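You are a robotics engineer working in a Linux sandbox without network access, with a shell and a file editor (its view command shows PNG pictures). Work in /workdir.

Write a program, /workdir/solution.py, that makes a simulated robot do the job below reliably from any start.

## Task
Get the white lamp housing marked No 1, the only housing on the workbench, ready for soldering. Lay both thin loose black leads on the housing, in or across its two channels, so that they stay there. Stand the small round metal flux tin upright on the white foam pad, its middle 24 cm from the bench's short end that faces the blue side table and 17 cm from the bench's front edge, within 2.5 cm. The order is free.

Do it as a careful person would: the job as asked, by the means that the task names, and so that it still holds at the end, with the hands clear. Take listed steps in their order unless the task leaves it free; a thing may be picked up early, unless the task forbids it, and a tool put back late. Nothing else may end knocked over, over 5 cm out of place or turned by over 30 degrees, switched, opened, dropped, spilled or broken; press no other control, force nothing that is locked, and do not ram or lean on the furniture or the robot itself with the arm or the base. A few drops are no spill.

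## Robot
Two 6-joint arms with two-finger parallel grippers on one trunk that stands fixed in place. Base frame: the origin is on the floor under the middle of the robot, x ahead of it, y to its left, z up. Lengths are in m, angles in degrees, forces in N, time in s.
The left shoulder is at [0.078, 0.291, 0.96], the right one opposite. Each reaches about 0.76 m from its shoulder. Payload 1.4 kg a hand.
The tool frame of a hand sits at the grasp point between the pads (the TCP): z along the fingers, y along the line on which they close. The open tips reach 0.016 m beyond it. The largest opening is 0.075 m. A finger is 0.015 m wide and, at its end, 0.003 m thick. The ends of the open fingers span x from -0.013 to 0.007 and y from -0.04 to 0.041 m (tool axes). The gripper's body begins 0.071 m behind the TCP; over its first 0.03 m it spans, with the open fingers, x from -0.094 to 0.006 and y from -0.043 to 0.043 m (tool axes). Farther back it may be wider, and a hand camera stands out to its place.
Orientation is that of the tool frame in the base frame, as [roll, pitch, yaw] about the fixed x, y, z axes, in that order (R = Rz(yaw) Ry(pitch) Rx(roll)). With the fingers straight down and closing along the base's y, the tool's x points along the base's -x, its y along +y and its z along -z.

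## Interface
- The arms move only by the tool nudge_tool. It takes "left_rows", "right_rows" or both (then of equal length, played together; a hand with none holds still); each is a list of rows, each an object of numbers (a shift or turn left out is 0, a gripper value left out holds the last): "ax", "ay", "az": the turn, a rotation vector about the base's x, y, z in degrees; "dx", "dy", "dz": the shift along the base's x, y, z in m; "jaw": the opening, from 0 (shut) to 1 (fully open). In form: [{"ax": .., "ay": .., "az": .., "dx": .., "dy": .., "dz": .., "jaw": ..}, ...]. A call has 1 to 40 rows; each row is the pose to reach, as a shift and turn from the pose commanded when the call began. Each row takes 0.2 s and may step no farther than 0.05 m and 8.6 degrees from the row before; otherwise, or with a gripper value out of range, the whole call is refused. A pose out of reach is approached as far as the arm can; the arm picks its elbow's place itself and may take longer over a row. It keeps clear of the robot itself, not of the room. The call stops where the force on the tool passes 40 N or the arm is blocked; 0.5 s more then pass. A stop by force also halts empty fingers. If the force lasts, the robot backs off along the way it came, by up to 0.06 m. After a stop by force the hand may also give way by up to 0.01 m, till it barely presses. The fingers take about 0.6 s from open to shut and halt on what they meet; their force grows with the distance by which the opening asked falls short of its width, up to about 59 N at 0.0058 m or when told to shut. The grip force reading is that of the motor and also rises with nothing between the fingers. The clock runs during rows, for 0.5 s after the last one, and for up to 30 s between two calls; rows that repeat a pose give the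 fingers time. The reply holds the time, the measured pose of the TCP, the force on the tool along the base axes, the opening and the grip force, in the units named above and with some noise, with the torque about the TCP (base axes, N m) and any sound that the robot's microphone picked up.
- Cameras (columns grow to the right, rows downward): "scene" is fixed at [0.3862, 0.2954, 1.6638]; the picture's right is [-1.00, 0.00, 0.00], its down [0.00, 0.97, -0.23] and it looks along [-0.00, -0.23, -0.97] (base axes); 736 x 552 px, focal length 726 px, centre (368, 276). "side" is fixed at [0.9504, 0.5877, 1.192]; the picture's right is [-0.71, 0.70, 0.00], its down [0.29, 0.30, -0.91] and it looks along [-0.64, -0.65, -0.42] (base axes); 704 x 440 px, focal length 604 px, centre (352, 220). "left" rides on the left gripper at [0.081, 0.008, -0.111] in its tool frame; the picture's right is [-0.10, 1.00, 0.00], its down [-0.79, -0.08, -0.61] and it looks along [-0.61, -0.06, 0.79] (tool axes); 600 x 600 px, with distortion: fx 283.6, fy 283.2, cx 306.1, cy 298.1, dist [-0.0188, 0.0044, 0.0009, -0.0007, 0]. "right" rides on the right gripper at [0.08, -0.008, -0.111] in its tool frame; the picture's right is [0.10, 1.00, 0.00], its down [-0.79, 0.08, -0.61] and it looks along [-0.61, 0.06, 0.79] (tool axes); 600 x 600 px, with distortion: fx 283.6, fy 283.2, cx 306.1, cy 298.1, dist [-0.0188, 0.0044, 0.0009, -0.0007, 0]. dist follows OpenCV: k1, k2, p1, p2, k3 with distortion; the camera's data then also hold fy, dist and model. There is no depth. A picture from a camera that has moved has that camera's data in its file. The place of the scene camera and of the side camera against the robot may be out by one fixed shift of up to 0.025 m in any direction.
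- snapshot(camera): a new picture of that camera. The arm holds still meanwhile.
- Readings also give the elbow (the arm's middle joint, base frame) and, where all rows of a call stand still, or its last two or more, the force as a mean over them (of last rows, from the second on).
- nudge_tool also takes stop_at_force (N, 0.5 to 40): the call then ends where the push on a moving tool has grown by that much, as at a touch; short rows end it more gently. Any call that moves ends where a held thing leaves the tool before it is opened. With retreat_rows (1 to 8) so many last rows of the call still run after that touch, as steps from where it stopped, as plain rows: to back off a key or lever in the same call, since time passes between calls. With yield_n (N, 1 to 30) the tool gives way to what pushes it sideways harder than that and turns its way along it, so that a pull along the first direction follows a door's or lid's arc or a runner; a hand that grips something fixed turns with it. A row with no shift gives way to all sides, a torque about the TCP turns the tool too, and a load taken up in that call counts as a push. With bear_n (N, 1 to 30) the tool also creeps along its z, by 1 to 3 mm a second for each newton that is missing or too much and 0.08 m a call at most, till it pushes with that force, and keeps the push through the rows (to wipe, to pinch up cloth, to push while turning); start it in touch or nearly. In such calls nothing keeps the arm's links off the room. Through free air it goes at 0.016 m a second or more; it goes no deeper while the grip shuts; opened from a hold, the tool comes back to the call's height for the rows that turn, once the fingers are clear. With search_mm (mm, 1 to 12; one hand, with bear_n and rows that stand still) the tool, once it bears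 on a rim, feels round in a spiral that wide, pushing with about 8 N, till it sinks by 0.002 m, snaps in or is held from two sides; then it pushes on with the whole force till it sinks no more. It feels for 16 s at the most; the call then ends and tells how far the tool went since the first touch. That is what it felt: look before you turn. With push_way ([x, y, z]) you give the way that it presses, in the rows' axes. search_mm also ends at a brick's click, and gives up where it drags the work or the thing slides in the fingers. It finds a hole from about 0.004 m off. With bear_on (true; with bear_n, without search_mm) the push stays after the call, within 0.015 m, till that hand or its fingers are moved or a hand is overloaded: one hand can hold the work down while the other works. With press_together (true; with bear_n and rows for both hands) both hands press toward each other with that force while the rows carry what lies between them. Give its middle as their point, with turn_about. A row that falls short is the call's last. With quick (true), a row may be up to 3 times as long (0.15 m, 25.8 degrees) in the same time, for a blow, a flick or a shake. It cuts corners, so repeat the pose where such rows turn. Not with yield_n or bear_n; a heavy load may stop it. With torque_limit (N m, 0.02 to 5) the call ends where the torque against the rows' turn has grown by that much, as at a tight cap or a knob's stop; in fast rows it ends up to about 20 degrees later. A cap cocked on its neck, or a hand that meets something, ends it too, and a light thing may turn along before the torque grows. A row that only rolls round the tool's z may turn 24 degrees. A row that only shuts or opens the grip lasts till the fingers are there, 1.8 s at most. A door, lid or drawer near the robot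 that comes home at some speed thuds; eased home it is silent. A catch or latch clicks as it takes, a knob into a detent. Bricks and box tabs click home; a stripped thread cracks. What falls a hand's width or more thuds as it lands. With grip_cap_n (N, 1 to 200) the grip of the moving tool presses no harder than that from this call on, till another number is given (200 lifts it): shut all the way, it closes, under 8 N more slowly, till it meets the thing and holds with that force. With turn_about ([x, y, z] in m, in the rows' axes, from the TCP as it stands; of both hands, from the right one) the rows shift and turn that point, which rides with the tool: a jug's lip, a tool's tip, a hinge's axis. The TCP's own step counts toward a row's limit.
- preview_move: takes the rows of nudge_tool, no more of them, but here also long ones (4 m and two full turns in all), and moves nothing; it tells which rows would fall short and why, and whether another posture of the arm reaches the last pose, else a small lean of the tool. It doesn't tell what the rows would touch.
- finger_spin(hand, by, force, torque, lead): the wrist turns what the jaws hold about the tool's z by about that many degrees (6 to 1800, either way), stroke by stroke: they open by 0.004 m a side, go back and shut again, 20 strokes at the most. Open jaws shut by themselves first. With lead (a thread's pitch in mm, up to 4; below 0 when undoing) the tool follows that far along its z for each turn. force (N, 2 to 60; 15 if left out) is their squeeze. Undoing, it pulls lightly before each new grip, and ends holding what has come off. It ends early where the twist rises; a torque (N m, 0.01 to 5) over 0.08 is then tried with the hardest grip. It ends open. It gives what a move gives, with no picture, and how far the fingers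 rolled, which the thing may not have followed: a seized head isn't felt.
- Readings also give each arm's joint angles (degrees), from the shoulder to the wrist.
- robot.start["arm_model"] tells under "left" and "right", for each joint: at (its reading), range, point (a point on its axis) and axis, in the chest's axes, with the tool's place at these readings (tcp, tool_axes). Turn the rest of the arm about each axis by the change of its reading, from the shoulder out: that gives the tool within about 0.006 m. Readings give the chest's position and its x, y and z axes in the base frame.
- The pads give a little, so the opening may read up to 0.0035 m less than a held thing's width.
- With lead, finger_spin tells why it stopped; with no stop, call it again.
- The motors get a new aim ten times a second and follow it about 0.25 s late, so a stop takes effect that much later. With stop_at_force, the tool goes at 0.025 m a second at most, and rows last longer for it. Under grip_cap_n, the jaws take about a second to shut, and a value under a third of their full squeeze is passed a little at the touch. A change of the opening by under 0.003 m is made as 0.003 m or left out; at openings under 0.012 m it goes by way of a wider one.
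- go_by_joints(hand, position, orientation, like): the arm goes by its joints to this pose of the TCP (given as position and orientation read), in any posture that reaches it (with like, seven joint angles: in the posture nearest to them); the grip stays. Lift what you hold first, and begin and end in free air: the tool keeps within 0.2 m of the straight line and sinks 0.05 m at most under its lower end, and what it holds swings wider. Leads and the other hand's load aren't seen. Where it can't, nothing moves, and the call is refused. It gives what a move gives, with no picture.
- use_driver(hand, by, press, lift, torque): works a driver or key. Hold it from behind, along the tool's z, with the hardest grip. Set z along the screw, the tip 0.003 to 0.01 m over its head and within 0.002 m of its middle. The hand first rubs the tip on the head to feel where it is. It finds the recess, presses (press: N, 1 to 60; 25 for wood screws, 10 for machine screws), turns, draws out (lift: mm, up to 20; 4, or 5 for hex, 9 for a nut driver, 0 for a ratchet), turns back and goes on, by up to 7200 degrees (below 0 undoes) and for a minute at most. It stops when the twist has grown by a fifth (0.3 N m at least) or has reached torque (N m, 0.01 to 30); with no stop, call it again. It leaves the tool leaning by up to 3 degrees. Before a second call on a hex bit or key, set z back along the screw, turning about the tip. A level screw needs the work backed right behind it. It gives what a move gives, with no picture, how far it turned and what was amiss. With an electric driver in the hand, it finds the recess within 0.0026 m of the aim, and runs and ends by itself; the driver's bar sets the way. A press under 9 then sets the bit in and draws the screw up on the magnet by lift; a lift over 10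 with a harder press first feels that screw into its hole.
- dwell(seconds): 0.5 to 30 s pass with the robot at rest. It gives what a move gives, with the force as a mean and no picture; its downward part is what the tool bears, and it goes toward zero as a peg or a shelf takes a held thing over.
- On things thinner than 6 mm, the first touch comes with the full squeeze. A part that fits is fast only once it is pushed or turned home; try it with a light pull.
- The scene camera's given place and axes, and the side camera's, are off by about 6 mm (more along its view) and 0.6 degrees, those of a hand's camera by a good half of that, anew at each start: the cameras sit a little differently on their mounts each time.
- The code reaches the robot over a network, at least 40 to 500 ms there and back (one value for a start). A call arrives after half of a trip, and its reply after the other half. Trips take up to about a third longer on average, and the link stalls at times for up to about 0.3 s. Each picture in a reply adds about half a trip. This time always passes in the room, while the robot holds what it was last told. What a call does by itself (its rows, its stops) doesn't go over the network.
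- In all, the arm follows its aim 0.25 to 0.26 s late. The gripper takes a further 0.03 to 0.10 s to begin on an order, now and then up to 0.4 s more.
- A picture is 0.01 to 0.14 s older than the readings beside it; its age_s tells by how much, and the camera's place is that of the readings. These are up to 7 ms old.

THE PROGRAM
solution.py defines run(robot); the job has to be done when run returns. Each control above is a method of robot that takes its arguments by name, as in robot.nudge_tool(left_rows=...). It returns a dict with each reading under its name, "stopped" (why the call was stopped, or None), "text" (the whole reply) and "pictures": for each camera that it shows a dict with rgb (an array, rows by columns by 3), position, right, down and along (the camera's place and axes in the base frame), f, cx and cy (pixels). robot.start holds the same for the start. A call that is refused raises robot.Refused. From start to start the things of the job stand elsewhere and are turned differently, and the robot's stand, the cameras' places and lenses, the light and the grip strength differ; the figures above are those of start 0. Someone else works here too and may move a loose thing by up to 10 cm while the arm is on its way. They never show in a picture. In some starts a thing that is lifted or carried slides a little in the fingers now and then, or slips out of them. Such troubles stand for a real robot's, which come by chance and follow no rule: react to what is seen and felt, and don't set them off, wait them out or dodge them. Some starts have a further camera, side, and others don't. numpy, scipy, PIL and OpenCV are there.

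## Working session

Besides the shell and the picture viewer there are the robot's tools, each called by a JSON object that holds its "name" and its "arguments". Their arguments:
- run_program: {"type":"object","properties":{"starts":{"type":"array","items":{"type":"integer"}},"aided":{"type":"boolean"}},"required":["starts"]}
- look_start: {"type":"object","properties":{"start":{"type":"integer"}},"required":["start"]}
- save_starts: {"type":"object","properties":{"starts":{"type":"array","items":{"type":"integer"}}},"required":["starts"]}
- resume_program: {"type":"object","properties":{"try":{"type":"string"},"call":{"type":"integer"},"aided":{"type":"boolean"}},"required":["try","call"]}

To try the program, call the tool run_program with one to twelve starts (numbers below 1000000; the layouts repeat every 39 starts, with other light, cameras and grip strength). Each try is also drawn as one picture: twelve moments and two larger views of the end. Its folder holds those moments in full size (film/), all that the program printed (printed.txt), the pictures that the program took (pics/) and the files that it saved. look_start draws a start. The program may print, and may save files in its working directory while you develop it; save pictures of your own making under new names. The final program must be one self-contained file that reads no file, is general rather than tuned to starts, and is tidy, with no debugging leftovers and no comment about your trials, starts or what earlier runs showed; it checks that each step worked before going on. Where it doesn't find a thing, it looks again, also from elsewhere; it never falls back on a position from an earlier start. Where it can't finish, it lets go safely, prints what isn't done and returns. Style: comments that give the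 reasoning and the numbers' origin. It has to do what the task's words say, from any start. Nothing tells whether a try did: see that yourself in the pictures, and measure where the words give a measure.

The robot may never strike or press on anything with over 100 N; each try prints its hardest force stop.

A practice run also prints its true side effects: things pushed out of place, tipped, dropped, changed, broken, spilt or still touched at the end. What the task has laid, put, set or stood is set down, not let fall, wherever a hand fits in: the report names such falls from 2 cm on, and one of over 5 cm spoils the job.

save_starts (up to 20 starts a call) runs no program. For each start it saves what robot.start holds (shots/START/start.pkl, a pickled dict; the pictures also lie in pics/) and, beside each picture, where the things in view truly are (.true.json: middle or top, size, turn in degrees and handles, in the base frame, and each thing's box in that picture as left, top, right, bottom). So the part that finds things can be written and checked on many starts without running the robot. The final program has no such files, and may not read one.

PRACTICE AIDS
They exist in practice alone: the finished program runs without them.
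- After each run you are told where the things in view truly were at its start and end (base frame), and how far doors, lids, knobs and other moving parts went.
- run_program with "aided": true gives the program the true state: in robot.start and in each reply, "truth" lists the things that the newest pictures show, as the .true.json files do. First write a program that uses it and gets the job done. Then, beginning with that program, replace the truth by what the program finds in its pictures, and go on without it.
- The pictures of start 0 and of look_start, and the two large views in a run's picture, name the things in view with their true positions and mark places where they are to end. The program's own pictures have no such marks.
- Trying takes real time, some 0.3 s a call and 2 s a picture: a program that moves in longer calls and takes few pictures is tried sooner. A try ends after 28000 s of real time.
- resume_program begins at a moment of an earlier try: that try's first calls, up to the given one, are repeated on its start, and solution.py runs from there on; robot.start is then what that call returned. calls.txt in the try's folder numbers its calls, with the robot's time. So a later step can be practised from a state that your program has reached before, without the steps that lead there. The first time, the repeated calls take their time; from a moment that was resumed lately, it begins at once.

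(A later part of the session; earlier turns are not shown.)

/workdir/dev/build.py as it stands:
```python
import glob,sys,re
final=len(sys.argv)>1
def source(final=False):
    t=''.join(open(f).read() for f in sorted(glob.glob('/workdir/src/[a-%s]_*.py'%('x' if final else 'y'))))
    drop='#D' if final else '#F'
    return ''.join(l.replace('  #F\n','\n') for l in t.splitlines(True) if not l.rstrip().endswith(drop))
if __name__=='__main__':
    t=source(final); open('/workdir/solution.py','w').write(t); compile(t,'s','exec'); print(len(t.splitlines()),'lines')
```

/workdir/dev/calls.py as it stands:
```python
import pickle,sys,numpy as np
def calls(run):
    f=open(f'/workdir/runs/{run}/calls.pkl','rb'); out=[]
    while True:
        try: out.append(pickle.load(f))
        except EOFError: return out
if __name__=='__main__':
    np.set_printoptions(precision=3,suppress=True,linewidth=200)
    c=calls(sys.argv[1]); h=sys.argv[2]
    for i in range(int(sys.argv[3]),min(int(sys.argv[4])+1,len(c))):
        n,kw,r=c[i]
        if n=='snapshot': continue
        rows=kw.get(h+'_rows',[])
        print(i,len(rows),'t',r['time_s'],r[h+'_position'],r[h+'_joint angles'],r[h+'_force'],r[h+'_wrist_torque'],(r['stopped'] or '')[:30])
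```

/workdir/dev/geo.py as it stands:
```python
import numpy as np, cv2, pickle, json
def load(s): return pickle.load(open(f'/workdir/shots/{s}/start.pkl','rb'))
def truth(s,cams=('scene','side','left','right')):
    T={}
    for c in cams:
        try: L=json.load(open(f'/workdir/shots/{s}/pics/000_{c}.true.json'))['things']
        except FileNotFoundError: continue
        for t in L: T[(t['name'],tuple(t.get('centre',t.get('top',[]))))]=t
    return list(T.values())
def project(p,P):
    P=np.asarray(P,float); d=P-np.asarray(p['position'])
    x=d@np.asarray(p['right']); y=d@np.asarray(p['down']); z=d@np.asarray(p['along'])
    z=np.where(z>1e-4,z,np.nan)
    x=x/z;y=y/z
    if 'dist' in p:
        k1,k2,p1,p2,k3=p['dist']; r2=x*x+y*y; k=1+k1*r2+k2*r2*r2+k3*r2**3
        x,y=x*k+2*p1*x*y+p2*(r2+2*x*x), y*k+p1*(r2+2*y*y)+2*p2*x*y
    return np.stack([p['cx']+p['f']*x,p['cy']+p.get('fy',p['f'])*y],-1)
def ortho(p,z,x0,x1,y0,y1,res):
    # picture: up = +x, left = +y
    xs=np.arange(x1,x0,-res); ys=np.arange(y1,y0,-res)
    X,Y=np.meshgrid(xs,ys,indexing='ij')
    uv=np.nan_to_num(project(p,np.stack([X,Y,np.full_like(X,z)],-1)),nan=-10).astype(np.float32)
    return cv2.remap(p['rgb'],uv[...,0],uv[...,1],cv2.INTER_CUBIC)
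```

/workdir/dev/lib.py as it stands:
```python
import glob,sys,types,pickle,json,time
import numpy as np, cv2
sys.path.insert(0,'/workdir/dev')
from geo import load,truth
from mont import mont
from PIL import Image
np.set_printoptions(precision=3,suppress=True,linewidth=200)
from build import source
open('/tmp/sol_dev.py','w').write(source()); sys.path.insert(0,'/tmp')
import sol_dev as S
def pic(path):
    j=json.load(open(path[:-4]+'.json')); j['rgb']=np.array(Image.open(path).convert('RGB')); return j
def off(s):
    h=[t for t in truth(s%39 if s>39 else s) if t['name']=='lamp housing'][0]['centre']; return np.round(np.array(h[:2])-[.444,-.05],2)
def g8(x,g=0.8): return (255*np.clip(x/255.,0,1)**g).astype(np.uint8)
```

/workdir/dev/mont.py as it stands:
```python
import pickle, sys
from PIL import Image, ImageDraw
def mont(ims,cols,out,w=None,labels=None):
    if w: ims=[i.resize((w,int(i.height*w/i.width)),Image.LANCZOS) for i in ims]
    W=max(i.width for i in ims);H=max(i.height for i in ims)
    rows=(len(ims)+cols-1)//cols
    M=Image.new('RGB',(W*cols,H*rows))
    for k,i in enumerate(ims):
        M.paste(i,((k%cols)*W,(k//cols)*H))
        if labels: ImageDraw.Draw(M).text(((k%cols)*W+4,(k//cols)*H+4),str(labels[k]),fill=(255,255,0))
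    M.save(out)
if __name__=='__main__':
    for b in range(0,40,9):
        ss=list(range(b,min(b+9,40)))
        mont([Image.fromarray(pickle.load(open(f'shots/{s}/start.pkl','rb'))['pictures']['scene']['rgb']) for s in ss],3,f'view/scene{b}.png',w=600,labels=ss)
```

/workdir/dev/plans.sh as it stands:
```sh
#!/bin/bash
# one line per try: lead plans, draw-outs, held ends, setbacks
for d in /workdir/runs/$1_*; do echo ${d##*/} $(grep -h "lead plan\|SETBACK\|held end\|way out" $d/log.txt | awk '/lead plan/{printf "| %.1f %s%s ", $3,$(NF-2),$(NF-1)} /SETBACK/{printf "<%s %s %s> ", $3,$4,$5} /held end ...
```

```bash
cd /workdir; cat src/g_job.py src/y_debug.py
```

```text
GOAL_FROM_END, GOAL_FROM_FRONT = 0.24, 0.17
GOAL_SLACK = 0.013


class Survey:
    """What is where on the bench, gathered from one view or more."""

    def __init__(self, bench=None):
        self.bench = bench
        self.view = self.housing = self.stand = self.tin = None
        self.cable, self.loose, self.laid = np.zeros((0, 3)), [], []

    def missing(self):
        found = {"the bench's corner": self.bench, "the housing": self.housing, "the iron's stand": self.stand,
                 "the tin": self.tin, "a lead": True if len(self.loose + self.laid) >= 2 else None}
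        return [name for name, thing in found.items() if thing is None]

    def read(self, view, before=None):
        """Look in this view for whatever is still missing."""
        if self.housing is not None and not self.align(view):
            return
        self.view, self.bench = self.view or view, self.bench or find_bench(view)
        if self.housing is None:
            pose = find_housing(view)
            if pose is not None:
                self.housing = np.r_[raised(view, pose[:3], HOUSING_Z), pose[3:]]
        if self.stand is None and self.bench:
            self.stand = find_stand(view, self.bench)
        if not len(self.cable):
            cable = find_cable(view)
            self.cable = raised(view, cable, np.where(self.on_plate(cable, 0.02), PLATE_Z + 0.006, LEAD_Z))
        if self.tin is None:
            self.tin = find_tin(view, WORK_AREA, self.rim_height)
        if self.bench and self.housing is not None and len(self.loose + self.laid) < 2:
            self.read_leads(view, before)

    def align(self, view):
        """Move a further view's camera so that it shows the housing where the first view did."""
        pose = sight_housing(view, self.housing)
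        if pose is not None:
            level = Rotation.from_euler("xy", pose[4:], degrees=True).as_matrix()
            view.position, view.axes = self.housing[:3] + (view.position - pose[:3]) @ level, view.axes @ level
        return pose is not None

    def top_chart(self, view):
        return Chart(view, LAID_Z, [self.housing[:2] - 0.13, self.housing[:2] + 0.13])

    def read_leads(self, view, before):
        chart = self.top_chart(view)
        band = within(self.housing, np.array([GASKET[0] - (0.005 if view is self.view else 0.017), 0.09]), chart.xy)
        lines = find_leads(chart, dark_lines(chart) * band, dark_lines(chart, 0.25) * band,
                           self.housing[3] + np.arange(35, 146, 5), 0.6)
        upper, lower = [line for line in lines if within(self.housing, FLANGE, line.mean(0), -0.012)], []
        chart = Chart(view, LEAD_Z)
        floor = at_height(chart.xy, LEAD_Z)
        if before and before.housing is not None and np.allclose(view.position, before.view.position):
            fresh = new_lines(chart, Chart(before.view, LEAD_Z)) * on_bench(self.bench, chart.xy, -0.06)
            then, now = (within(pose, FLANGE, raised(view, floor, HOUSING_Z), 0.004) for pose in (before.housing, self.housing))
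            if (then != now).sum() > 250:
                fresh = np.where(then | now, fresh.clip(max=0.3), fresh)
            D('  moved', (then != now).sum())  #D
            lower += find_leads(chart, fresh, fresh, cover=0.6, shortest=0.05)
        solid = sum(view.outline(np.vstack([points for _, points in parts]))
                    for parts in (self.housing_parts(), self.stand_parts()[:-1]) if parts)
        clear = (cv2.dilate(lookup(solid, view.project(floor)), chart.disc(0.004)) == 0) & on_bench(self.bench, chart.xy, 0.012)
        tone = chart.tone(chart.matt)
        clear &= cv2.blur(tone[..., 0] - tone[..., 2], (25, 25)) < 0.42
        clear &= np.linalg.norm(chart.xy - self.goal(), axis=-1) < 0.32
        lower += find_leads(chart, dark_lines(chart) * clear, dark_lines(chart, 0.25) * clear)
        leads = []
        for line in upper + sorted(lower, key=len, reverse=True):
            seen = view.project(line)
            if all(np.percentile(cKDTree(view.project(other)).query(seen)[0], 40) > 3 for other in leads):
                leads.append(self.drape(view, line))
        laid = [line for line in leads if self.spans(line)]
        self.laid = max(self.laid, laid[:2], key=len)
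        loose = max(self.loose, [line for line in leads if not self.spans(line)], key=len)
        self.loose = loose[:3] if len(self.laid) < 2 else []

    def drape(self, view, line):
        """A traced line at its true heights: on the pad, the plate or the housing, or sloping down from that."""
        top = raised(view, line, LAID_Z)
        over, chart = within(self.housing, FLANGE, top, -0.002), self.top_chart(view)
        height = LEAD_Z + (PLATE_Z - PAD_Z) * self.on_plate(raised(view, line, PLATE_Z))
        if over.sum() > 2 and chart.at(dark_lines(chart, 0.25), top[None, over]).mean() > 0.4:
            height = np.maximum(height, LAID_Z - 0.5 * cKDTree(top[over]).query(top)[0])
        return raised(view, line, height)

    def spans(self, line):
        """Whether a lead lies across both channels, with its weight well on the housing."""
        across = (line - self.housing[:3]) @ heading(self.housing[3] + 90)
        middle = line[np.abs(across).argmin()]
        short, long = sorted((-across.min(), across.max()))
        return short > 0.025 and long - short < 0.07 and within(self.housing, FLANGE, middle, -0.014)

    def on_plate(self, xy, margin=0.0):
        return np.zeros(xy.shape[:-1], bool) if self.stand is None else within(self.stand, PLATE, xy, margin)

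    def rim_height(self, xy):
        return (PLATE_Z if self.on_plate(xy) else PAD_Z) + TIN_HEIGHT

    def goal(self):
        corner, inward, along = self.bench
        return corner + GOAL_FROM_FRONT * inward + GOAL_FROM_END * along

    def tin_stands(self):
        return bool(self.bench) and self.tin is not None and np.linalg.norm(self.tin[:2] - self.goal()) < GOAL_SLACK

    def housing_parts(self):
        body = box(np.r_[-FLANGE, BENCH_Z - HOUSING_Z], np.r_[FLANGE, 0.0], 0.006)
        return [] if self.housing is None else [(0.0, placed(body, self.housing[None])[0])]

    def stand_parts(self):
        parts = [(0.0, box(np.r_[-PLATE, BENCH_Z], np.r_[PLATE, PLATE_Z], 0.006))]
        parts += [(radius, polyline(rod)) for radius, rod in STAND_RODS]
        return [] if self.stand is None else [(radius, placed(points, self.stand[None])[0]) for radius, points in parts]

    def obstacles(self, but=None):
        parts = [(0.003, self.cable)] + self.housing_parts() + self.stand_parts()
        if self.tin is not None and self.tin is not but:
            parts.append((0.0, tin_points(self.tin)))
        return Obstacles(parts + [(0.004, line) for line in self.loose + self.laid if line is not but])

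    def snags(self, but):
        """Points of all that may lie over a lead on the bench: the cable, the flange and the other lead."""
        flange = placed(box(np.r_[-FLANGE - 0.005, 0.0], np.r_[FLANGE + 0.005, 0.0], 0.006), self.housing[None])[0]
        return np.vstack([self.cable, flange] + [line for line in self.loose + self.laid if line is not but])

    def spots(self):
        """Places on the pad round the tin's goal, at the height of its rim, the nearest first."""
        steps = np.arange(-0.15, 0.151, 0.03)
        grid = options(steps, steps, [0.0]).T
        spots = at_height(self.goal(), PAD_Z + TIN_HEIGHT) + grid[np.argsort(np.linalg.norm(grid, axis=1))]
        return spots[on_bench(self.bench, spots, 0.08)]


def travel(hand, goal, obstacles, jaw=None, in_lane=False):
    """Go to a posture by the joints' direct way, lifted over whatever is under it."""
    chain, points = hand.chain, hand_points(max(hand.opening, jaw or 0))
    margin, pace = (0.035, 0.035) if hand.load is None else (0.018, 0.018)
    if hand.load is not None:
        points = np.vstack([points, hand.load])
    path = np.vstack([hand.q, chain.sweep(hand.q, goal, pace)])
    tips, Rs = chain.forward(path)
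    if in_lane:
        tips = obstacles.lane(hand.load, tips, Rs, chain.points[0])
    heights = np.linspace(tips[0, 2], tips[-1, 2], len(tips))
    for level in np.arange(0.95, heights.min() - 0.01, -0.01):
        low = np.flatnonzero(heights < level + 0.01)
        if len(low):
            heights[low[obstacles.gap(points, at_height(tips[low], level), Rs[low]) < margin]] = level + 0.01
    heights = ndimage.maximum_filter1d(np.r_[tips[0, 2], heights[1:]], 3)
    over = chain.solve(at_height(tips, heights), Rs, path)[0]
    up, down = (chain.line(path[k], chain.forward(over[k][None])[0][0], None, pace) for k in (0, -1))
    D(' travel', hand.name, 'to', tips[-1], 'heights', heights[::3].round(2))  #D
    hand.follow(np.vstack([up[:-1], over, down[-2::-1], goal]), jaw)


def go(hand, tip, R, obstacles, **manner):
    travel(hand, hand.chain.solve(tip, R)[0][0], obstacles, **manner)


def pinch(hand, what, load, R):
    hand.grip(0.0)
    D('  gripped', hand.opening)  #D
    if not HELD[0] < hand.opening < HELD[1]:
        raise Setback(f"the fingers didn't close on {what}")
    hand.load, hand.grasp = load, R


def release(hand, opening):
    hand.ease()
    hand.load = None
    hand.grip(opening)
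    hand.move(hand.tip + 0.045 * UP, pace=0.012)


class Job:
    def __init__(self, robot):
        self.robot = robot
        self.hands = Hand(robot, "left"), Hand(robot, "right")
        self.shift = np.zeros(3)
        self.seen, self.first = Survey(), None

    def park(self):
        for hand in self.hands:
            if not hand.parked():
                travel(hand, hand.rest, self.seen.obstacles())

    def fixed_view(self, camera):
        return View(self.robot.snapshot(camera=camera)["pictures"][camera], self.shift)

    def views(self):
        """The bench as the scene camera sees it, and then from elsewhere for as long as more is asked for."""
        self.park()
        if not D.blind:  #D
         yield self.fixed_view("scene")  #D
        yield self.fixed_view("scene")  #F
        if "side" in self.robot.start["pictures"]:
            yield self.fixed_view("side")
        for hand, y in zip(self.hands, (0.17, -0.08)):
            for lean in (0.0, 25.0):
                go(hand, np.array([0.42, y, 0.96]), attitude(0.0, lean), self.seen.obstacles(), jaw=0.01)
                yield hand.view()
            self.park()
        if not D.blind:  #D
         yield self.fixed_view("scene")  #D
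        yield self.fixed_view("scene")  #F

    def survey(self):
        seen = Survey(self.seen.bench)
        for view in self.views():
            seen.read(view, self.first)
            D('survey missing', seen.missing()) if seen.missing() else 0  #D
            if not seen.missing():
                break
        self.seen, self.first = seen, self.first or seen
        self.park()
        D('survey housing', seen.housing, 'tin', seen.tin, 'goal', seen.bench and seen.goal(), 'loose', [l.mean(0) for l in seen.loose], 'laid', [l.mean(0) for l in seen.laid])  #D

    def housing_offset(self, hand):
        """How far from its surveyed place a hand above the housing finds it, or None."""
        pose = sight_housing(hand.view(), self.seen.housing)
        if pose is None:
            return None
        level = Rotation.from_euler("xy", pose[4:], degrees=True).as_matrix()
        return hand.tip + (pose[:3] - hand.tip) @ level - self.seen.housing[:3]

    def calibrate(self):
        shots = [(View(self.robot.start["pictures"][hand.name]), hand.tip, hand.R) for hand in self.hands]
        self.park()
        for hand, shot in zip(self.hands, shots):
            hand.calibrate([shot, (hand.view(), hand.tip, hand.R)])
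            D('mount', hand.name, hand.mount)  #D
        hand = self.hands[0]
        for _ in range(3):
            pose = find_housing(self.fixed_view("scene"))
            if pose is None:
                continue
            self.shift[2] += HOUSING_Z - pose[2]
            self.seen.housing = np.r_[pose[:2], HOUSING_Z, pose[3:]]
            reach = pose[:2] - hand.chain.points[0, :2]
            R = attitude(bearing(reach) + 20, np.interp(np.linalg.norm(reach), [0.43, 0.60], [15, 40]))
            go(hand, at_height(pose, HOUSING_Z + 0.09), R, self.seen.obstacles(), jaw=0.01)
            offset = self.housing_offset(hand)
            self.park()
            again = find_housing(self.fixed_view("scene"))
            if offset is not None and again is not None and np.linalg.norm((again - pose)[:2]) < 0.008:
                self.shift[:2] += offset[:2]
                hand.correct(0.7 * offset[2] * UP)
                D('shift', self.shift, 'seen', offset + self.seen.housing[:3])  #D
                return

    def choose_lead(self):
        def doubt(line):
            failures = sum(cKDTree(line).query(tip)[0] < 0.012 for hand in self.hands for tip, _ in hand.tried)
            return 0.025 * failures - np.linalg.norm(line[-1] - line[0])

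        plans = filter(None, (lead_plan(self.hands, line, self.seen) for line in sorted(self.seen.loose, key=doubt)))
        best = min(itertools.islice(plans, 2 - len(self.seen.laid)), default=None,
                   key=lambda plan: plan[0] + 25 * np.linalg.norm(plan[3] - self.seen.housing[:3]))
        if best is None:
            raise Setback("no hand can get at a lead")
        D('lead plan', best[0], best[1].name, best[3], D.yl(best[4]), best[5])  #D
        return best[1:]

    def pick_lead(self, hand, line, tip, R, opening, end):
        obstacles, surveyed = self.seen.obstacles(line), (line, tip)
        go(hand, tip + 0.065 * UP, R, obstacles, jaw=opening)
        top = placed(box(np.r_[-FLANGE, -0.002], np.r_[FLANGE, 0.0], 0.1), self.seen.housing[None])[0]
        for aside, lengthwise, height in ((0.04, 0.03, 0.024), (0.012, 0.01, 0.013)):
            view = hand.view()
            if line[:, 2].max() < HOUSING_Z:
                view.hidden += view.outline(top)
            shift = track_lead(view, line, tip + (LEAD_Z - PAD_Z) * UP, aside, lengthwise)
            D.draw(view, 'trk')  #D
            if shift is not None:
                tip, line, top = tip + shift, line + shift, top + shift
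            elif aside > 0.02:
                raise Setback("the lead isn't where it was")
            hand.move(tip + height * UP, R, pace=0.012)
        hand.touch_down(tip[2] - 0.02)
        pinch(hand, "a lead", held_lead(R, end), R)
        way = way_out(hand, *surveyed, R, self.seen)
        hand.move(hand.tip + 0.014 * UP, pace=0.01)
        if way.any():
            hand.move(hand.tip + way, pace=0.008)
        hand.move(at_height(hand.tip, max(hand.tip[2], HOUSING_Z + 0.04)))
        view = hand.view()
        found = held_end(view, hand.tip, end)
        D.draw(view, 'end')  #D
        D('  held end', 0 if found is None else np.linalg.norm(found - hand.tip), found is not None, 'planned', np.linalg.norm(end))  #D
        if found is not None:
            end = found - hand.tip
            hand.load = held_lead(R, end)
        elif abs(np.linalg.norm(line[-1] - line[0]) - LEAD_LENGTH) > 0.022:
            raise Setback("it isn't clear where the lead is held")
        if not 0.025 < np.linalg.norm(end) < 0.09:
            raise Setback("the lead is held too near its end")

    def lay_lead(self):
        hand, line, tip, R, opening, end = self.choose_lead()
        hand.tried.append((tip, R))
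        self.pick_lead(hand, line, tip, R, opening, end)
        obstacles = self.seen.obstacles(line)
        cost, tip, R = lead_place(hand, R, hand.load, self.seen.housing, self.seen.laid, obstacles)
        D('place plan', cost, tip, D.yl(R))  #D
        if cost > 5 + 1.5 * len(hand.tried):
            raise Setback("the lead can't be laid well as it is held")
        D.drop(hand, 'lead', tip + 0.04 * UP, R, obstacles)  #D
        go(hand, tip + 0.04 * UP, R, obstacles)
        offset = self.housing_offset(hand)
        D('  offset', offset)  #D
        if offset is None or np.linalg.norm(offset) > 0.025:
            raise Setback("the housing isn't where it was")
        hand.move(tip + offset + 0.015 * UP, R, pace=0.012)
        if not hand.touch_down(tip[2] + offset[2] - 0.02):
            raise Setback("the lead didn't come to rest on the housing")
        release(hand, 0.016)
        hand.tried.pop()

    def choose_pinch(self, obstacles):
        """Straight to the goal if a hand can; otherwise to a free spot on the way, for the other hand."""
        rim, goal = self.seen.tin, at_height(self.seen.goal(), PAD_Z + TIN_HEIGHT)
        spots = self.seen.spots()
        room = obstacles.tree.query(at_height(spots, PAD_Z + 0.01))[0] - TIN_RADIUS
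        nearer = np.linalg.norm(spots - goal, axis=1) < np.linalg.norm(rim - goal) - 0.04
        for choices in ([goal], spots[nearer & (room > 0.025)]):
            best = min(((*tin_plan(hand, rim, choices, obstacles), hand) for hand in self.hands), key=lambda plan: plan[0])
            if np.isfinite(best[0]):
                D('tin plan', best[0], best[5].name, best[1], D.yl(best[2]), best[3], D.yl(best[4]))  #D
                return best[1:]
        raise Setback("no hand can get at the tin")

    def move_tin(self):
        rim = self.seen.tin
        obstacles = self.seen.obstacles(rim)
        side, R, spot, turned, hand = self.choose_pinch(obstacles)
        back, tip = -np.cross(R[:, 1], UP), wall_point(rim, R, side)
        hand.tried.append((tip, R))
        go(hand, tip + 0.115 * UP + 0.02 * back, R, obstacles, jaw=PINCH_OPENING)
        pose = None
        for spread, standoff in ((0.012, 0.06 * UP + 0.01 * back), (0.005, 0.024 * UP), (0.003, 0.0)):
            view = hand.view()
            if pose is None:
                pose, value = sight_tin(view, rim)
            elif (eye := seen_from(view, pose))[2] > 0.1 * np.linalg.norm(eye):
                pose, value = fit_tin(view, pose, [spread] * 3 + [0, 3, 3])
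            D('  tin fit', pose, value)  #D
            if value < 0.55 or np.linalg.norm(pose[:3] - rim) > 4 * spread:
                raise Setback("the tin isn't where it was")
            rim, tip = pose[:3], placed(wall_point(np.zeros(3), R, side)[None], pose[None])[0, 0]
            hand.move(tip + standoff, R, pace=0.01)
        D('  at depth', hand.tip - tip)  #D
        D.peek(hand)  #D
        obstacles.shift = rim - self.seen.tin
        end = wall_point(spot + obstacles.shift, turned, side)
        pinch(hand, "the tin's wall", (tin_points(rim) - tip) @ R, R)
        hand.move(hand.tip + 0.018 * UP, pace=0.008)
        hand.move(hand.tip + 0.014 * UP + 0.018 * back, pace=0.008)
        D.peek(hand)  #D
        D.drop(hand, 'tin', end + 0.025 * UP, turned, obstacles)  #D
        go(hand, end + 0.025 * UP, turned, obstacles, in_lane=True)
        if not hand.touch_down(end[2] - 0.025):
            raise Setback("the tin didn't come to rest on the pad")
        release(hand, PINCH_OPENING)
        hand.tried.pop()

    def withdraw(self, hand):
        """Set down what the hand holds at its safe place, let go and come up."""
        if hand.load is not None:
            obstacles = self.seen.obstacles()
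            place = refuge(hand, self.seen.spots(), obstacles)
            if place:
                with contextlib.suppress(Setback):
                    go(hand, place[0] + 0.025 * UP, place[1], obstacles)
            with contextlib.suppress(Setback):
                hand.touch_down(PAD_Z - 0.02)
        if not hand.parked():
            hand.load = None
            for _ in range(2):
                with contextlib.suppress(Setback):
                    return release(hand, max(hand.opening, PINCH_OPENING))

    def attempt(self, step):
        try:
            step()
            return True
        except Setback as why:
            print("Setback:", why)
            D('SETBACK', why)  #D
            for hand in self.hands:
                self.withdraw(hand)
            return False

    def work(self):
        self.attempt(self.calibrate)
        tries = {self.lay_lead: 9, self.move_tin: 7, None: 3}
        while True:
            surveyed, seen = self.attempt(self.survey), self.seen
            if not surveyed:
                step = None
            elif seen.loose and tries[self.lay_lead]:
                step = self.lay_lead
            elif seen.stand is not None and seen.tin is not None and not seen.tin_stands() and tries[self.move_tin]:
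                step = self.move_tin
            else:
                break
            if not tries[step]:
                break
            tries[step] -= 1
            if step:
                self.attempt(step)
        self.attempt(self.park)
        self.report()

    def report(self):
        seen = self.seen
        undone = [f"{name} wasn't found" for name in seen.missing()]
        if len(seen.laid) < 2:
            undone.append(f"{len(seen.laid)} of the 2 leads are seen on the housing")
        if not seen.tin_stands():
            undone.append("the tin isn't seen at its place on the pad")
        print("Not done: " + "; ".join(undone) if undone else "Done: both leads lie on the housing and the tin stands at its place.")


def run(robot):
    robot = D.begin(robot)  #D
    Job(robot).work()


class Debug:
    f=None; peeks=True; blind=False
    def __call__(s,*a):
        def fm(x):
            if isinstance(x,(float,np.floating)): return f'{x:.4g}'
            if isinstance(x,np.ndarray): return '['+' '.join(f'{v:.4f}'.rstrip('0') for v in x.ravel())+']'
            if isinstance(x,list): return '('+', '.join(map(fm,x))+')'
            return str(x)
        if s.f: print(*map(fm,a),file=s.f,flush=True)
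    def yl(s,R): return int(round(bearing(-R[:,0]+R[:,2]))),int(round(np.degrees(np.arccos(-R[2,2]))))
    def moved(s,hand,aim,r): s(f'      #{s.n} t{r["time_s"]:.0f}',hand.name[0],hand.tip,'aim',(aim-hand.tip).round(3),'F',np.round(r[hand.name+'_force']),'op',hand.opening,r['stopped'] or '')
    line=None; drops={}
    def draw(s,view,tag):
        if not s.f or s.line is None: return
        im=np.uint8(255*(view.rgb/255)**0.7*(1-0.3*view.hidden.clip(0,1)[...,None]))
        for p in view.project(s.line[::2]): cv2.circle(im,tuple(np.int32(p.round())),1,(0,255,0),-1)
        cv2.imwrite(f'o_{s.n:03d}_{tag}.jpg',im[:420,:,::-1]); s.line=None
    def drop(s,hand,kind,tip,R,obstacles):
        if not s.drops.get(kind): return
        lo,hi=s.drops[kind].pop(0)
        if hi==0: return
        share=np.random.default_rng(int(abs(hand.tip[0])*1e7)).uniform(lo,hi)
        rec=[]; hand.follow=lambda path,jaw=None: rec.append(path); go(hand,tip,R,obstacles,in_lane=kind=='tin'); del hand.follow
        hand.follow(rec[0][:max(1,int(share*len(rec[0])))])
        s('FORCED DROP',kind,share,hand.tip); hand.load=None; hand.grip(0.025); raise Setback('forced drop %s %.2f'%(kind,share))
    def level(s,hand,t,r,obstacles):
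        pts=np.vstack([hand_points(hand.opening),hand.load]); zs=np.arange(0.80,0.95,0.01)
        g=obstacles.gap(pts,at_height(np.tile(t,(len(zs),1)),zs),np.tile(r,(len(zs),1,1)))
        bad=np.flatnonzero(g<0.018); return zs[min(bad[-1]+1,len(zs)-1)] if len(bad) else zs[0]
    def peek(s,hand):
        if s.peeks: hand.robot.snapshot(camera=hand.name)
    def begin(s,robot):
        import pickle
        s.f=open('log.txt','w'); s.n=0; rec=open('calls.pkl','wb')
        def slim(r): return {**r,'pictures':{c:{k:v for k,v in p.items() if k!='rgb'} for c,p in r['pictures'].items()}}
        pickle.dump(('start',{},slim(robot.start)),rec); seen={}
        class Proxy:
            start=robot.start; Refused=robot.Refused
            def __getattr__(p,name):
                def call(**kw):
                    s.n+=1; r=getattr(robot,name)(**kw); pickle.dump((name,kw,slim(r)),rec); rec.flush()
                    if name=='snapshot': s(f'    pic #{s.n}',kw['camera'])
                    return r
                return call
        return Proxy()
D=Debug()
```

```bash
cd /workdir/dev; cat ends.py; python3 ends.py '026_*'; ls ../runs | tail -12; bash plans.sh 026 2>/dev/null | sed -n '/224/,$p' | head -60
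```

```text
# usage: ends.py RUNGLOB : last scene picture of each try, redrawn from above, first cable in magenta
from replay import *
ims=[];lab=[]
for d in sorted(sum([glob.glob('/workdir/runs/'+g) for g in sys.argv[1].split(',')],[])):
    run=d.split('/')[-1]
    if os.path.exists(d+'/calls.pkl'):
        gs=[g for n,cam,g,h,l in shots(run) if cam=='scene']; a,b=S.View(gs[0]()),S.View(gs[-1]())
    else:
        fs=sorted(glob.glob(d+'/pics/*_scene.png'))
        def pic(f): 
            j=json.load(open(f[:-4]+'.json')); j=j.get('camera',j); return S.View({**j,'rgb':np.array(Image.open(f).convert('RGB'))})
        a,b=pic(fs[1]),pic(fs[-1])
    H=S.find_housing(b); area=[H[:2]+[-0.09,-0.16],H[:2]+[0.25,0.34]]
    ch=S.Chart(b,0.79,area,0.001); im=g8(ch.rgb,0.7).copy()
    for p in S.raised(a,S.find_cable(a)[::5],0.79): cv2.circle(im,tuple(np.int32((p[:2]-ch.low)[::-1]/0.001)),0,(255,0,255),-1)
    ims.append(Image.fromarray(im[::-1,::-1])); lab.append(run[9:])
mont(ims,4,'/workdir/view/a.png',w=450,labels=lab)
024_start245
024_start246
024_start247
025_start244
026_start217
026_start222
026_start223
026_start224
026_start241
026_start242
026_start244
026_start245
026_start224 | 0.0 (-17,17) e66/70 <drop lead 0.62> | 0.0 (18,17) e71/70 | 20.6 (-27,17) <lead isn't where> | 24.8 (-9,17) <fingers didn't close> | 23.7 (-14,17) <lead isn't where> | 25.4 (-14,17) <lead isn't where> | 26.2 (-14,17) <lead isn't where> | 27.3 (-13,17) <lead isn't where> | 27.9 (-14,17) <lead isn't where>
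026_start241 | 0.0 (8,17) W e64/70 <drop lead 0.39> | 0.1 (16,17) e28/70 | 1.2 (6,24) W e66/58 <drop lead 0.32> | 0.3 (18,17) e74/70
026_start242 | 1.0 (-12,24) e48/58 <drop lead 0.74> | 0.9 (18,24) e0/58 <isn't clear where> | 0.9 (6,24) e74/70 | 1.5 (31,31) e44/58 <drop lead 0.41> | 0.9 (-88,31) e65/70
026_start244 | 2.3 (61,31) e72/82 <drop lead 0.37> | 1.9 (25,31) e50/58 | 2.2 (-63,38) e64/58 <drop lead 0.48> | 1.8 (-59,38) e58/58
026_start245 | 0.3 (-1,17) e71/70 <drop lead 0.37> | 3.1 (-10,24) e0/106 <lead is held> | 0.5 (-57,17) e65/70 | 0.2 (72,24) e68/70 <drop lead 0.34> | 0.2 (-124,24) e0/70
```

View /workdir/view/a.png

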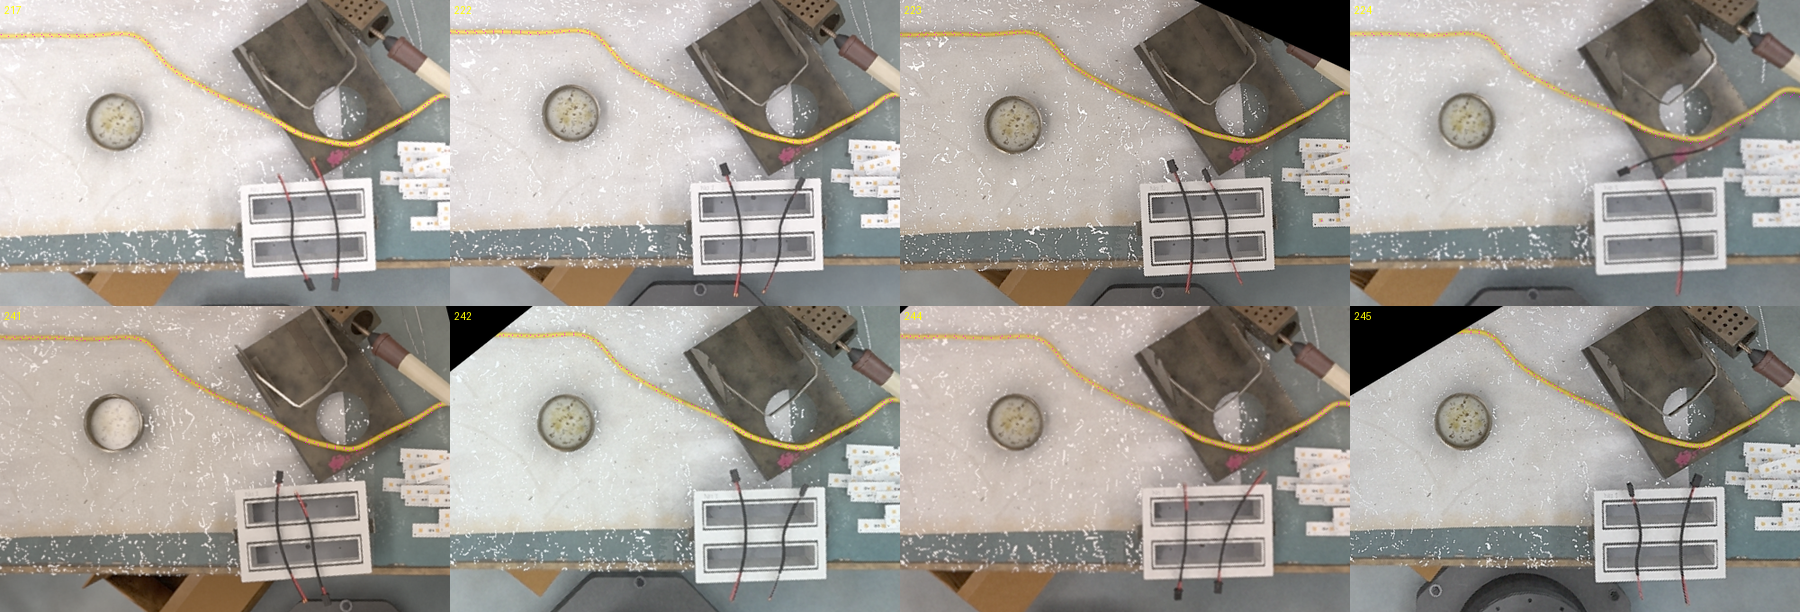

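```bash
cd /workdir/dev; ls ../runs/026_start224 ../runs/026_start224/* | head -120; grep -n -E "track|lead plan|SETBACK|survey|gripped" ../runs/026_start224/log.txt | head -80; cat replay.py
```

```text
../runs/026_start224/calls.pkl
../runs/026_start224/calls.txt
../runs/026_start224/film.png
../runs/026_start224/log.txt
../runs/026_start224/o_012_trk.jpg
../runs/026_start224/o_014_trk.jpg
../runs/026_start224/o_023_end.jpg
../runs/026_start224/o_032_trk.jpg
../runs/026_start224/o_034_trk.jpg
../runs/026_start224/o_043_end.jpg
../runs/026_start224/o_057_trk.jpg
../runs/026_start224/o_064_trk.jpg
../runs/026_start224/o_066_trk.jpg
../runs/026_start224/o_079_trk.jpg
../runs/026_start224/o_086_trk.jpg
../runs/026_start224/o_093_trk.jpg
../runs/026_start224/o_100_trk.jpg
../runs/026_start224/o_107_trk.jpg
../runs/026_start224/printed.txt
../runs/026_start224/solution.py

../runs/026_start224:
calls.pkl
calls.txt
film
film.png
log.txt
o_012_trk.jpg
o_014_trk.jpg
o_023_end.jpg
o_032_trk.jpg
o_034_trk.jpg
o_043_end.jpg
o_057_trk.jpg
o_064_trk.jpg
o_066_trk.jpg
o_079_trk.jpg
o_086_trk.jpg
o_093_trk.jpg
o_100_trk.jpg
o_107_trk.jpg
pics
printed.txt
solution.py

../runs/026_start224/film:
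00_0s.png
01_23s.png
02_41s.png
03_63s.png
04_86s.png
05_111s.png
06_135s.png
07_172s.png
08_204s.png
09_237s.png
10_281s.png
11_330s.png

../runs/026_start224/pics:
000_left.json
000_left.png
000_right.json
000_right.png
000_scene.json
000_scene.png
000_side.json
000_side.png
004_left.json
004_left.png
005_right.json
005_right.png
006_scene.json
006_scene.png
009_left.json
009_left.png
012_scene.json
012_scene.png
013_scene.json
013_scene.png
016_left.json
016_left.png
018_left.json
018_left.png
029_left.json
029_left.png
039_scene.json
039_scene.png
042_left.json
042_left.png
044_left.json
044_left.png
055_left.json
055_left.png
058_left.json
058_left.png
071_scene.json
071_scene.png
074_left.json
074_left.png
080_scene.json
080_scene.png
083_right.json
083_right.png
085_right.json
085_right.png
098_scene.json
098_scene.png
101_left.json
101_left.png
107_scene.json
107_scene.png
110_right.json
110_right.png
116_scene.json
116_scene.png
118_left.json
118_left.png
124_scene.json
124_scene.png
35:survey housing [0.4357 -0.0036 0.811 92.1719 0. 0.] tin [0.5762 -0.0613 0.795] goal [0.5526 0.2148] loose ([0.5021 0.1687 0.766], [0.5097 0.1162 0.766]) laid ()
36:lead plan 5.35e-32 left [0.5086 0.1161 0.762] (-17, 17) 0.026
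41:  track -0.01 -0.002667 -2 seen 0.9893 cover 1
45:  track 0.001667 -0.0016 -2 seen 1 cover 1
53:  gripped 0.0027
66:SETBACK forced drop lead 0.62
85:survey housing [0.4357 -0.0036 0.811 92.1797 0. 0.] tin [0.5762 -0.0612 0.795] goal [0.5526 0.2148] loose ([0.5021 0.1687 0.766], [0.5011 -0.0378 0.7747]) laid ()
86:lead plan 0.0003173 left [0.5047 0.1642 0.762] (18, 17) 0.026
91:  track -0.005 0 -6 seen 1 cover 0.9853
95:  track 0.006667 -0.002 -4 seen 1 cover 1
103:  gripped 0.0025
143:survey housing [0.4356 -0.0038 0.811 92.235 0. 0.] tin [0.5762 -0.0612 0.795] goal [0.5526 0.2148] loose ([0.5061 -0.0485 0.7713]) laid ([0.4289 -0.0209 0.814])
144:lead plan 20.61 left [0.4875 -0.0164 0.772] (-27, 17) 0.0305
149:  track 0.02 -0.016 6 seen 0.244 cover 0.9404
150:SETBACK the lead isn't where it was
171:survey housing [0.4356 -0.0038 0.811 92.2578 0. 0.] tin [0.5762 -0.0612 0.795] goal [0.5526 0.2148] loose ([0.5056 -0.0481 0.7708]) laid ([0.429 -0.0209 0.814])
172:lead plan 24.83 right [0.5052 -0.0453 0.772] (-9, 17) 0.0395
177:  track -0.01 -0.01467 -10 seen 0.6103 cover 0.8569
181:  track 0 0 -8 seen 0 cover 0
189:  gripped 0
190:SETBACK the fingers didn't close on a lead
212:survey housing [0.4356 -0.0038 0.811 92.2458 0. 0.] tin [0.5761 -0.0613 0.795] goal [0.5526 0.2148] loose ([0.5117 -0.0309 0.773]) laid ([0.451 -0.0149 0.8115])
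213:lead plan 23.74 left [0.507 -0.0067 0.772] (-14, 17) 0.044
218:  track 0 0.001333 -10 seen 0.0002538 cover 0.9877
219:SETBACK the lead isn't where it was
241:survey housing [0.4357 -0.0038 0.811 92.2496 0. 0.] tin [0.576 -0.0612 0.795] goal [0.5526 0.2148] loose ([0.5117 -0.0309 0.773]) laid ([0.4491 -0.0154 0.8116])
242:lead plan 25.41 right [0.507 -0.0067 0.772] (-14, 17) 0.044
247:  track -0.005 0.001333 -10 seen 0.01036 cover 1
248:SETBACK the lead isn't where it was
270:survey housing [0.4356 -0.0038 0.811 92.2412 0. 0.] tin [0.576 -0.0613 0.795] goal [0.5526 0.2148] loose ([0.5117 -0.0315 0.7717]) laid ([0.449 -0.0154 0.8116])
271:lead plan 26.16 left [0.5069 -0.0067 0.772] (-14, 17) 0.044
276:  track 0 0.002667 -10 seen 0 cover 0
277:SETBACK the lead isn't where it was
299:survey housing [0.4356 -0.0037 0.811 92.303 0. 0.] tin [0.576 -0.0613 0.795] goal [0.5526 0.2148] loose ([0.5116 -0.0315 0.7715]) laid ([0.451 -0.015 0.8118])
300:lead plan 27.33 right [0.5071 -0.0066 0.772] (-13, 17) 0.044
305:  track -0.005 0.005333 -10 seen 0.006492 cover 1
306:SETBACK the lead isn't where it was
328:survey housing [0.4356 -0.0037 0.811 92.2341 0. 0.] tin [0.5762 -0.0613 0.795] goal [0.5526 0.2148] loose ([0.5117 -0.0312 0.7724]) laid ([0.443 -0.0166 0.8114])
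329:lead plan 27.91 left [0.5069 -0.0067 0.772] (-14, 17) 0.044
334:  track 0 0.002667 -10 seen 0 cover 0
335:SETBACK the lead isn't where it was
357:survey housing [0.4356 -0.0038 0.811 92.2465 0. 0.] tin [0.5762 -0.0612 0.795] goal [0.5526 0.2148] loose ([0.5113 -0.0315 0.7717]) laid ([0.444 -0.0162 0.8112])
378:  gripped 0.0036
413:survey housing [0.4356 -0.0038 0.811 92.2816 0. 0.] tin [0.5505 0.2051 0.785] goal [0.5526 0.2148] loose ([0.512 -0.0301 0.7733]) laid ([0.45 -0.0152 0.8117])
from lib import *
from calls import calls
import re,os
class FakeRobot: pass
def shots(run):
    """yield n, camera, picture, hand (state at the time), following log lines"""
    c=calls(run); d=f'/workdir/runs/{run}'
    fs=[f for f in sorted(glob.glob(d+'/pics/*.png')) if '/000_' not in f]
    L=open(d+'/log.txt').read().splitlines()
    r=FakeRobot(); r.start=c[0][2]; H={h:S.Hand(r,h) for h in('left','right')}
    for l in L:
        if l.startswith('mount'): H[l.split()[1]].mount=vec(l)
    k=0
    si=[i for i,l in enumerate(L) if l.startswith('shift')]; done=not si
    for n,(name,kw,rep) in enumerate(c):
        if name=='nudge_tool':
            for h in H:
                if h+'_rows' in kw: H[h].note(rep)
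        if name=='snapshot':
            cam=kw['camera']; f=fs[k]; k+=1; assert cam in f
            i=L.index(f'    pic #{n} {cam}'); j=i+1
            while j<len(L) and not L[j].startswith(('    pic','      #')): j+=1
            if not done and i>si[0]: H['left'].correct(0.7*(vec(L[si[0]],1)[2]-S.HOUSING_Z)*S.UP); done=True
            def get(f=f,p=rep['pictures'][cam]): return {**p,'rgb':np.array(Image.open(f).convert('RGB'))}
            yield n,cam,get,H.get(cam),L[i+1:j]
def vec(l,k=0): return np.array([float(x) for x in re.findall(r'\[([^\]]*)\]',l)[k].split()])
```

```bash
cd /workdir/dev; sed -n 55,70p ../runs/026_start224/log.txt; python3 - <<'E'
from lib import *
d='/workdir/runs/026_start224/'
mont([Image.open(d+f) for f in ['o_057_trk.jpg','o_064_trk.jpg','o_066_trk.jpg','o_079_trk.jpg']]+[Image.open(d+'pics/039_scene.png').crop((150,100,450,400)).resize((600,600)),Image.open(d+'pics/124_scene.png').crop((150,100,450,400)).resize((600,600))],3,'/workdir/view/a.png',w=560)
E
```

```text
       miss [2. -2. -1.] elbow 71 40
      #22 t49 l [0.5207 0.1215 0.8521] aim [0.001 -0.003 0.008] F [0. 0. -3.] op 0.0027 
       miss [0. 1. 1.] elbow 62 53
    pic #23 left
  held end 0.06604 True planned 0.07
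place plan 6.364e-32 [0.4326 -0.0224 0.811] (0, 17)
 travel left to [0.4326 -0.0224 0.851] heights [0.85 0.85 0.85 0.85]
      #24 t52 l [0.4715 0.031 0.8517] aim [-0.001 -0. -0.005] F [-5. 3. -1.] op 0.0027 
       miss [0. -1. 0.] elbow 59 57
FORCED DROP lead 0.6181 [0.4715 0.031 0.8517]
      #25 t53 l [0.4724 0.0303 0.8519] aim [-0.002 0. -0.005] F [2. -1. 2.] op 0.0247 
SETBACK forced drop lead 0.62
      #26 t54 l [0.4729 0.0312 0.8519] aim [-0. -0.001 0.] F [-2. 1. -2.] op 0.0247 
      #27 t56 l [0.4728 0.0312 0.852] aim [-0. -0.001 -0.] F [-1. 0. -1.] op 0.0247 
      #28 t58 l [0.4732 0.0311 0.8979] aim [-0.001 -0. -0.006] F [-7. 6. -2.] op 0.0247 
       miss [0. -0. 1.] elbow 49 67
```

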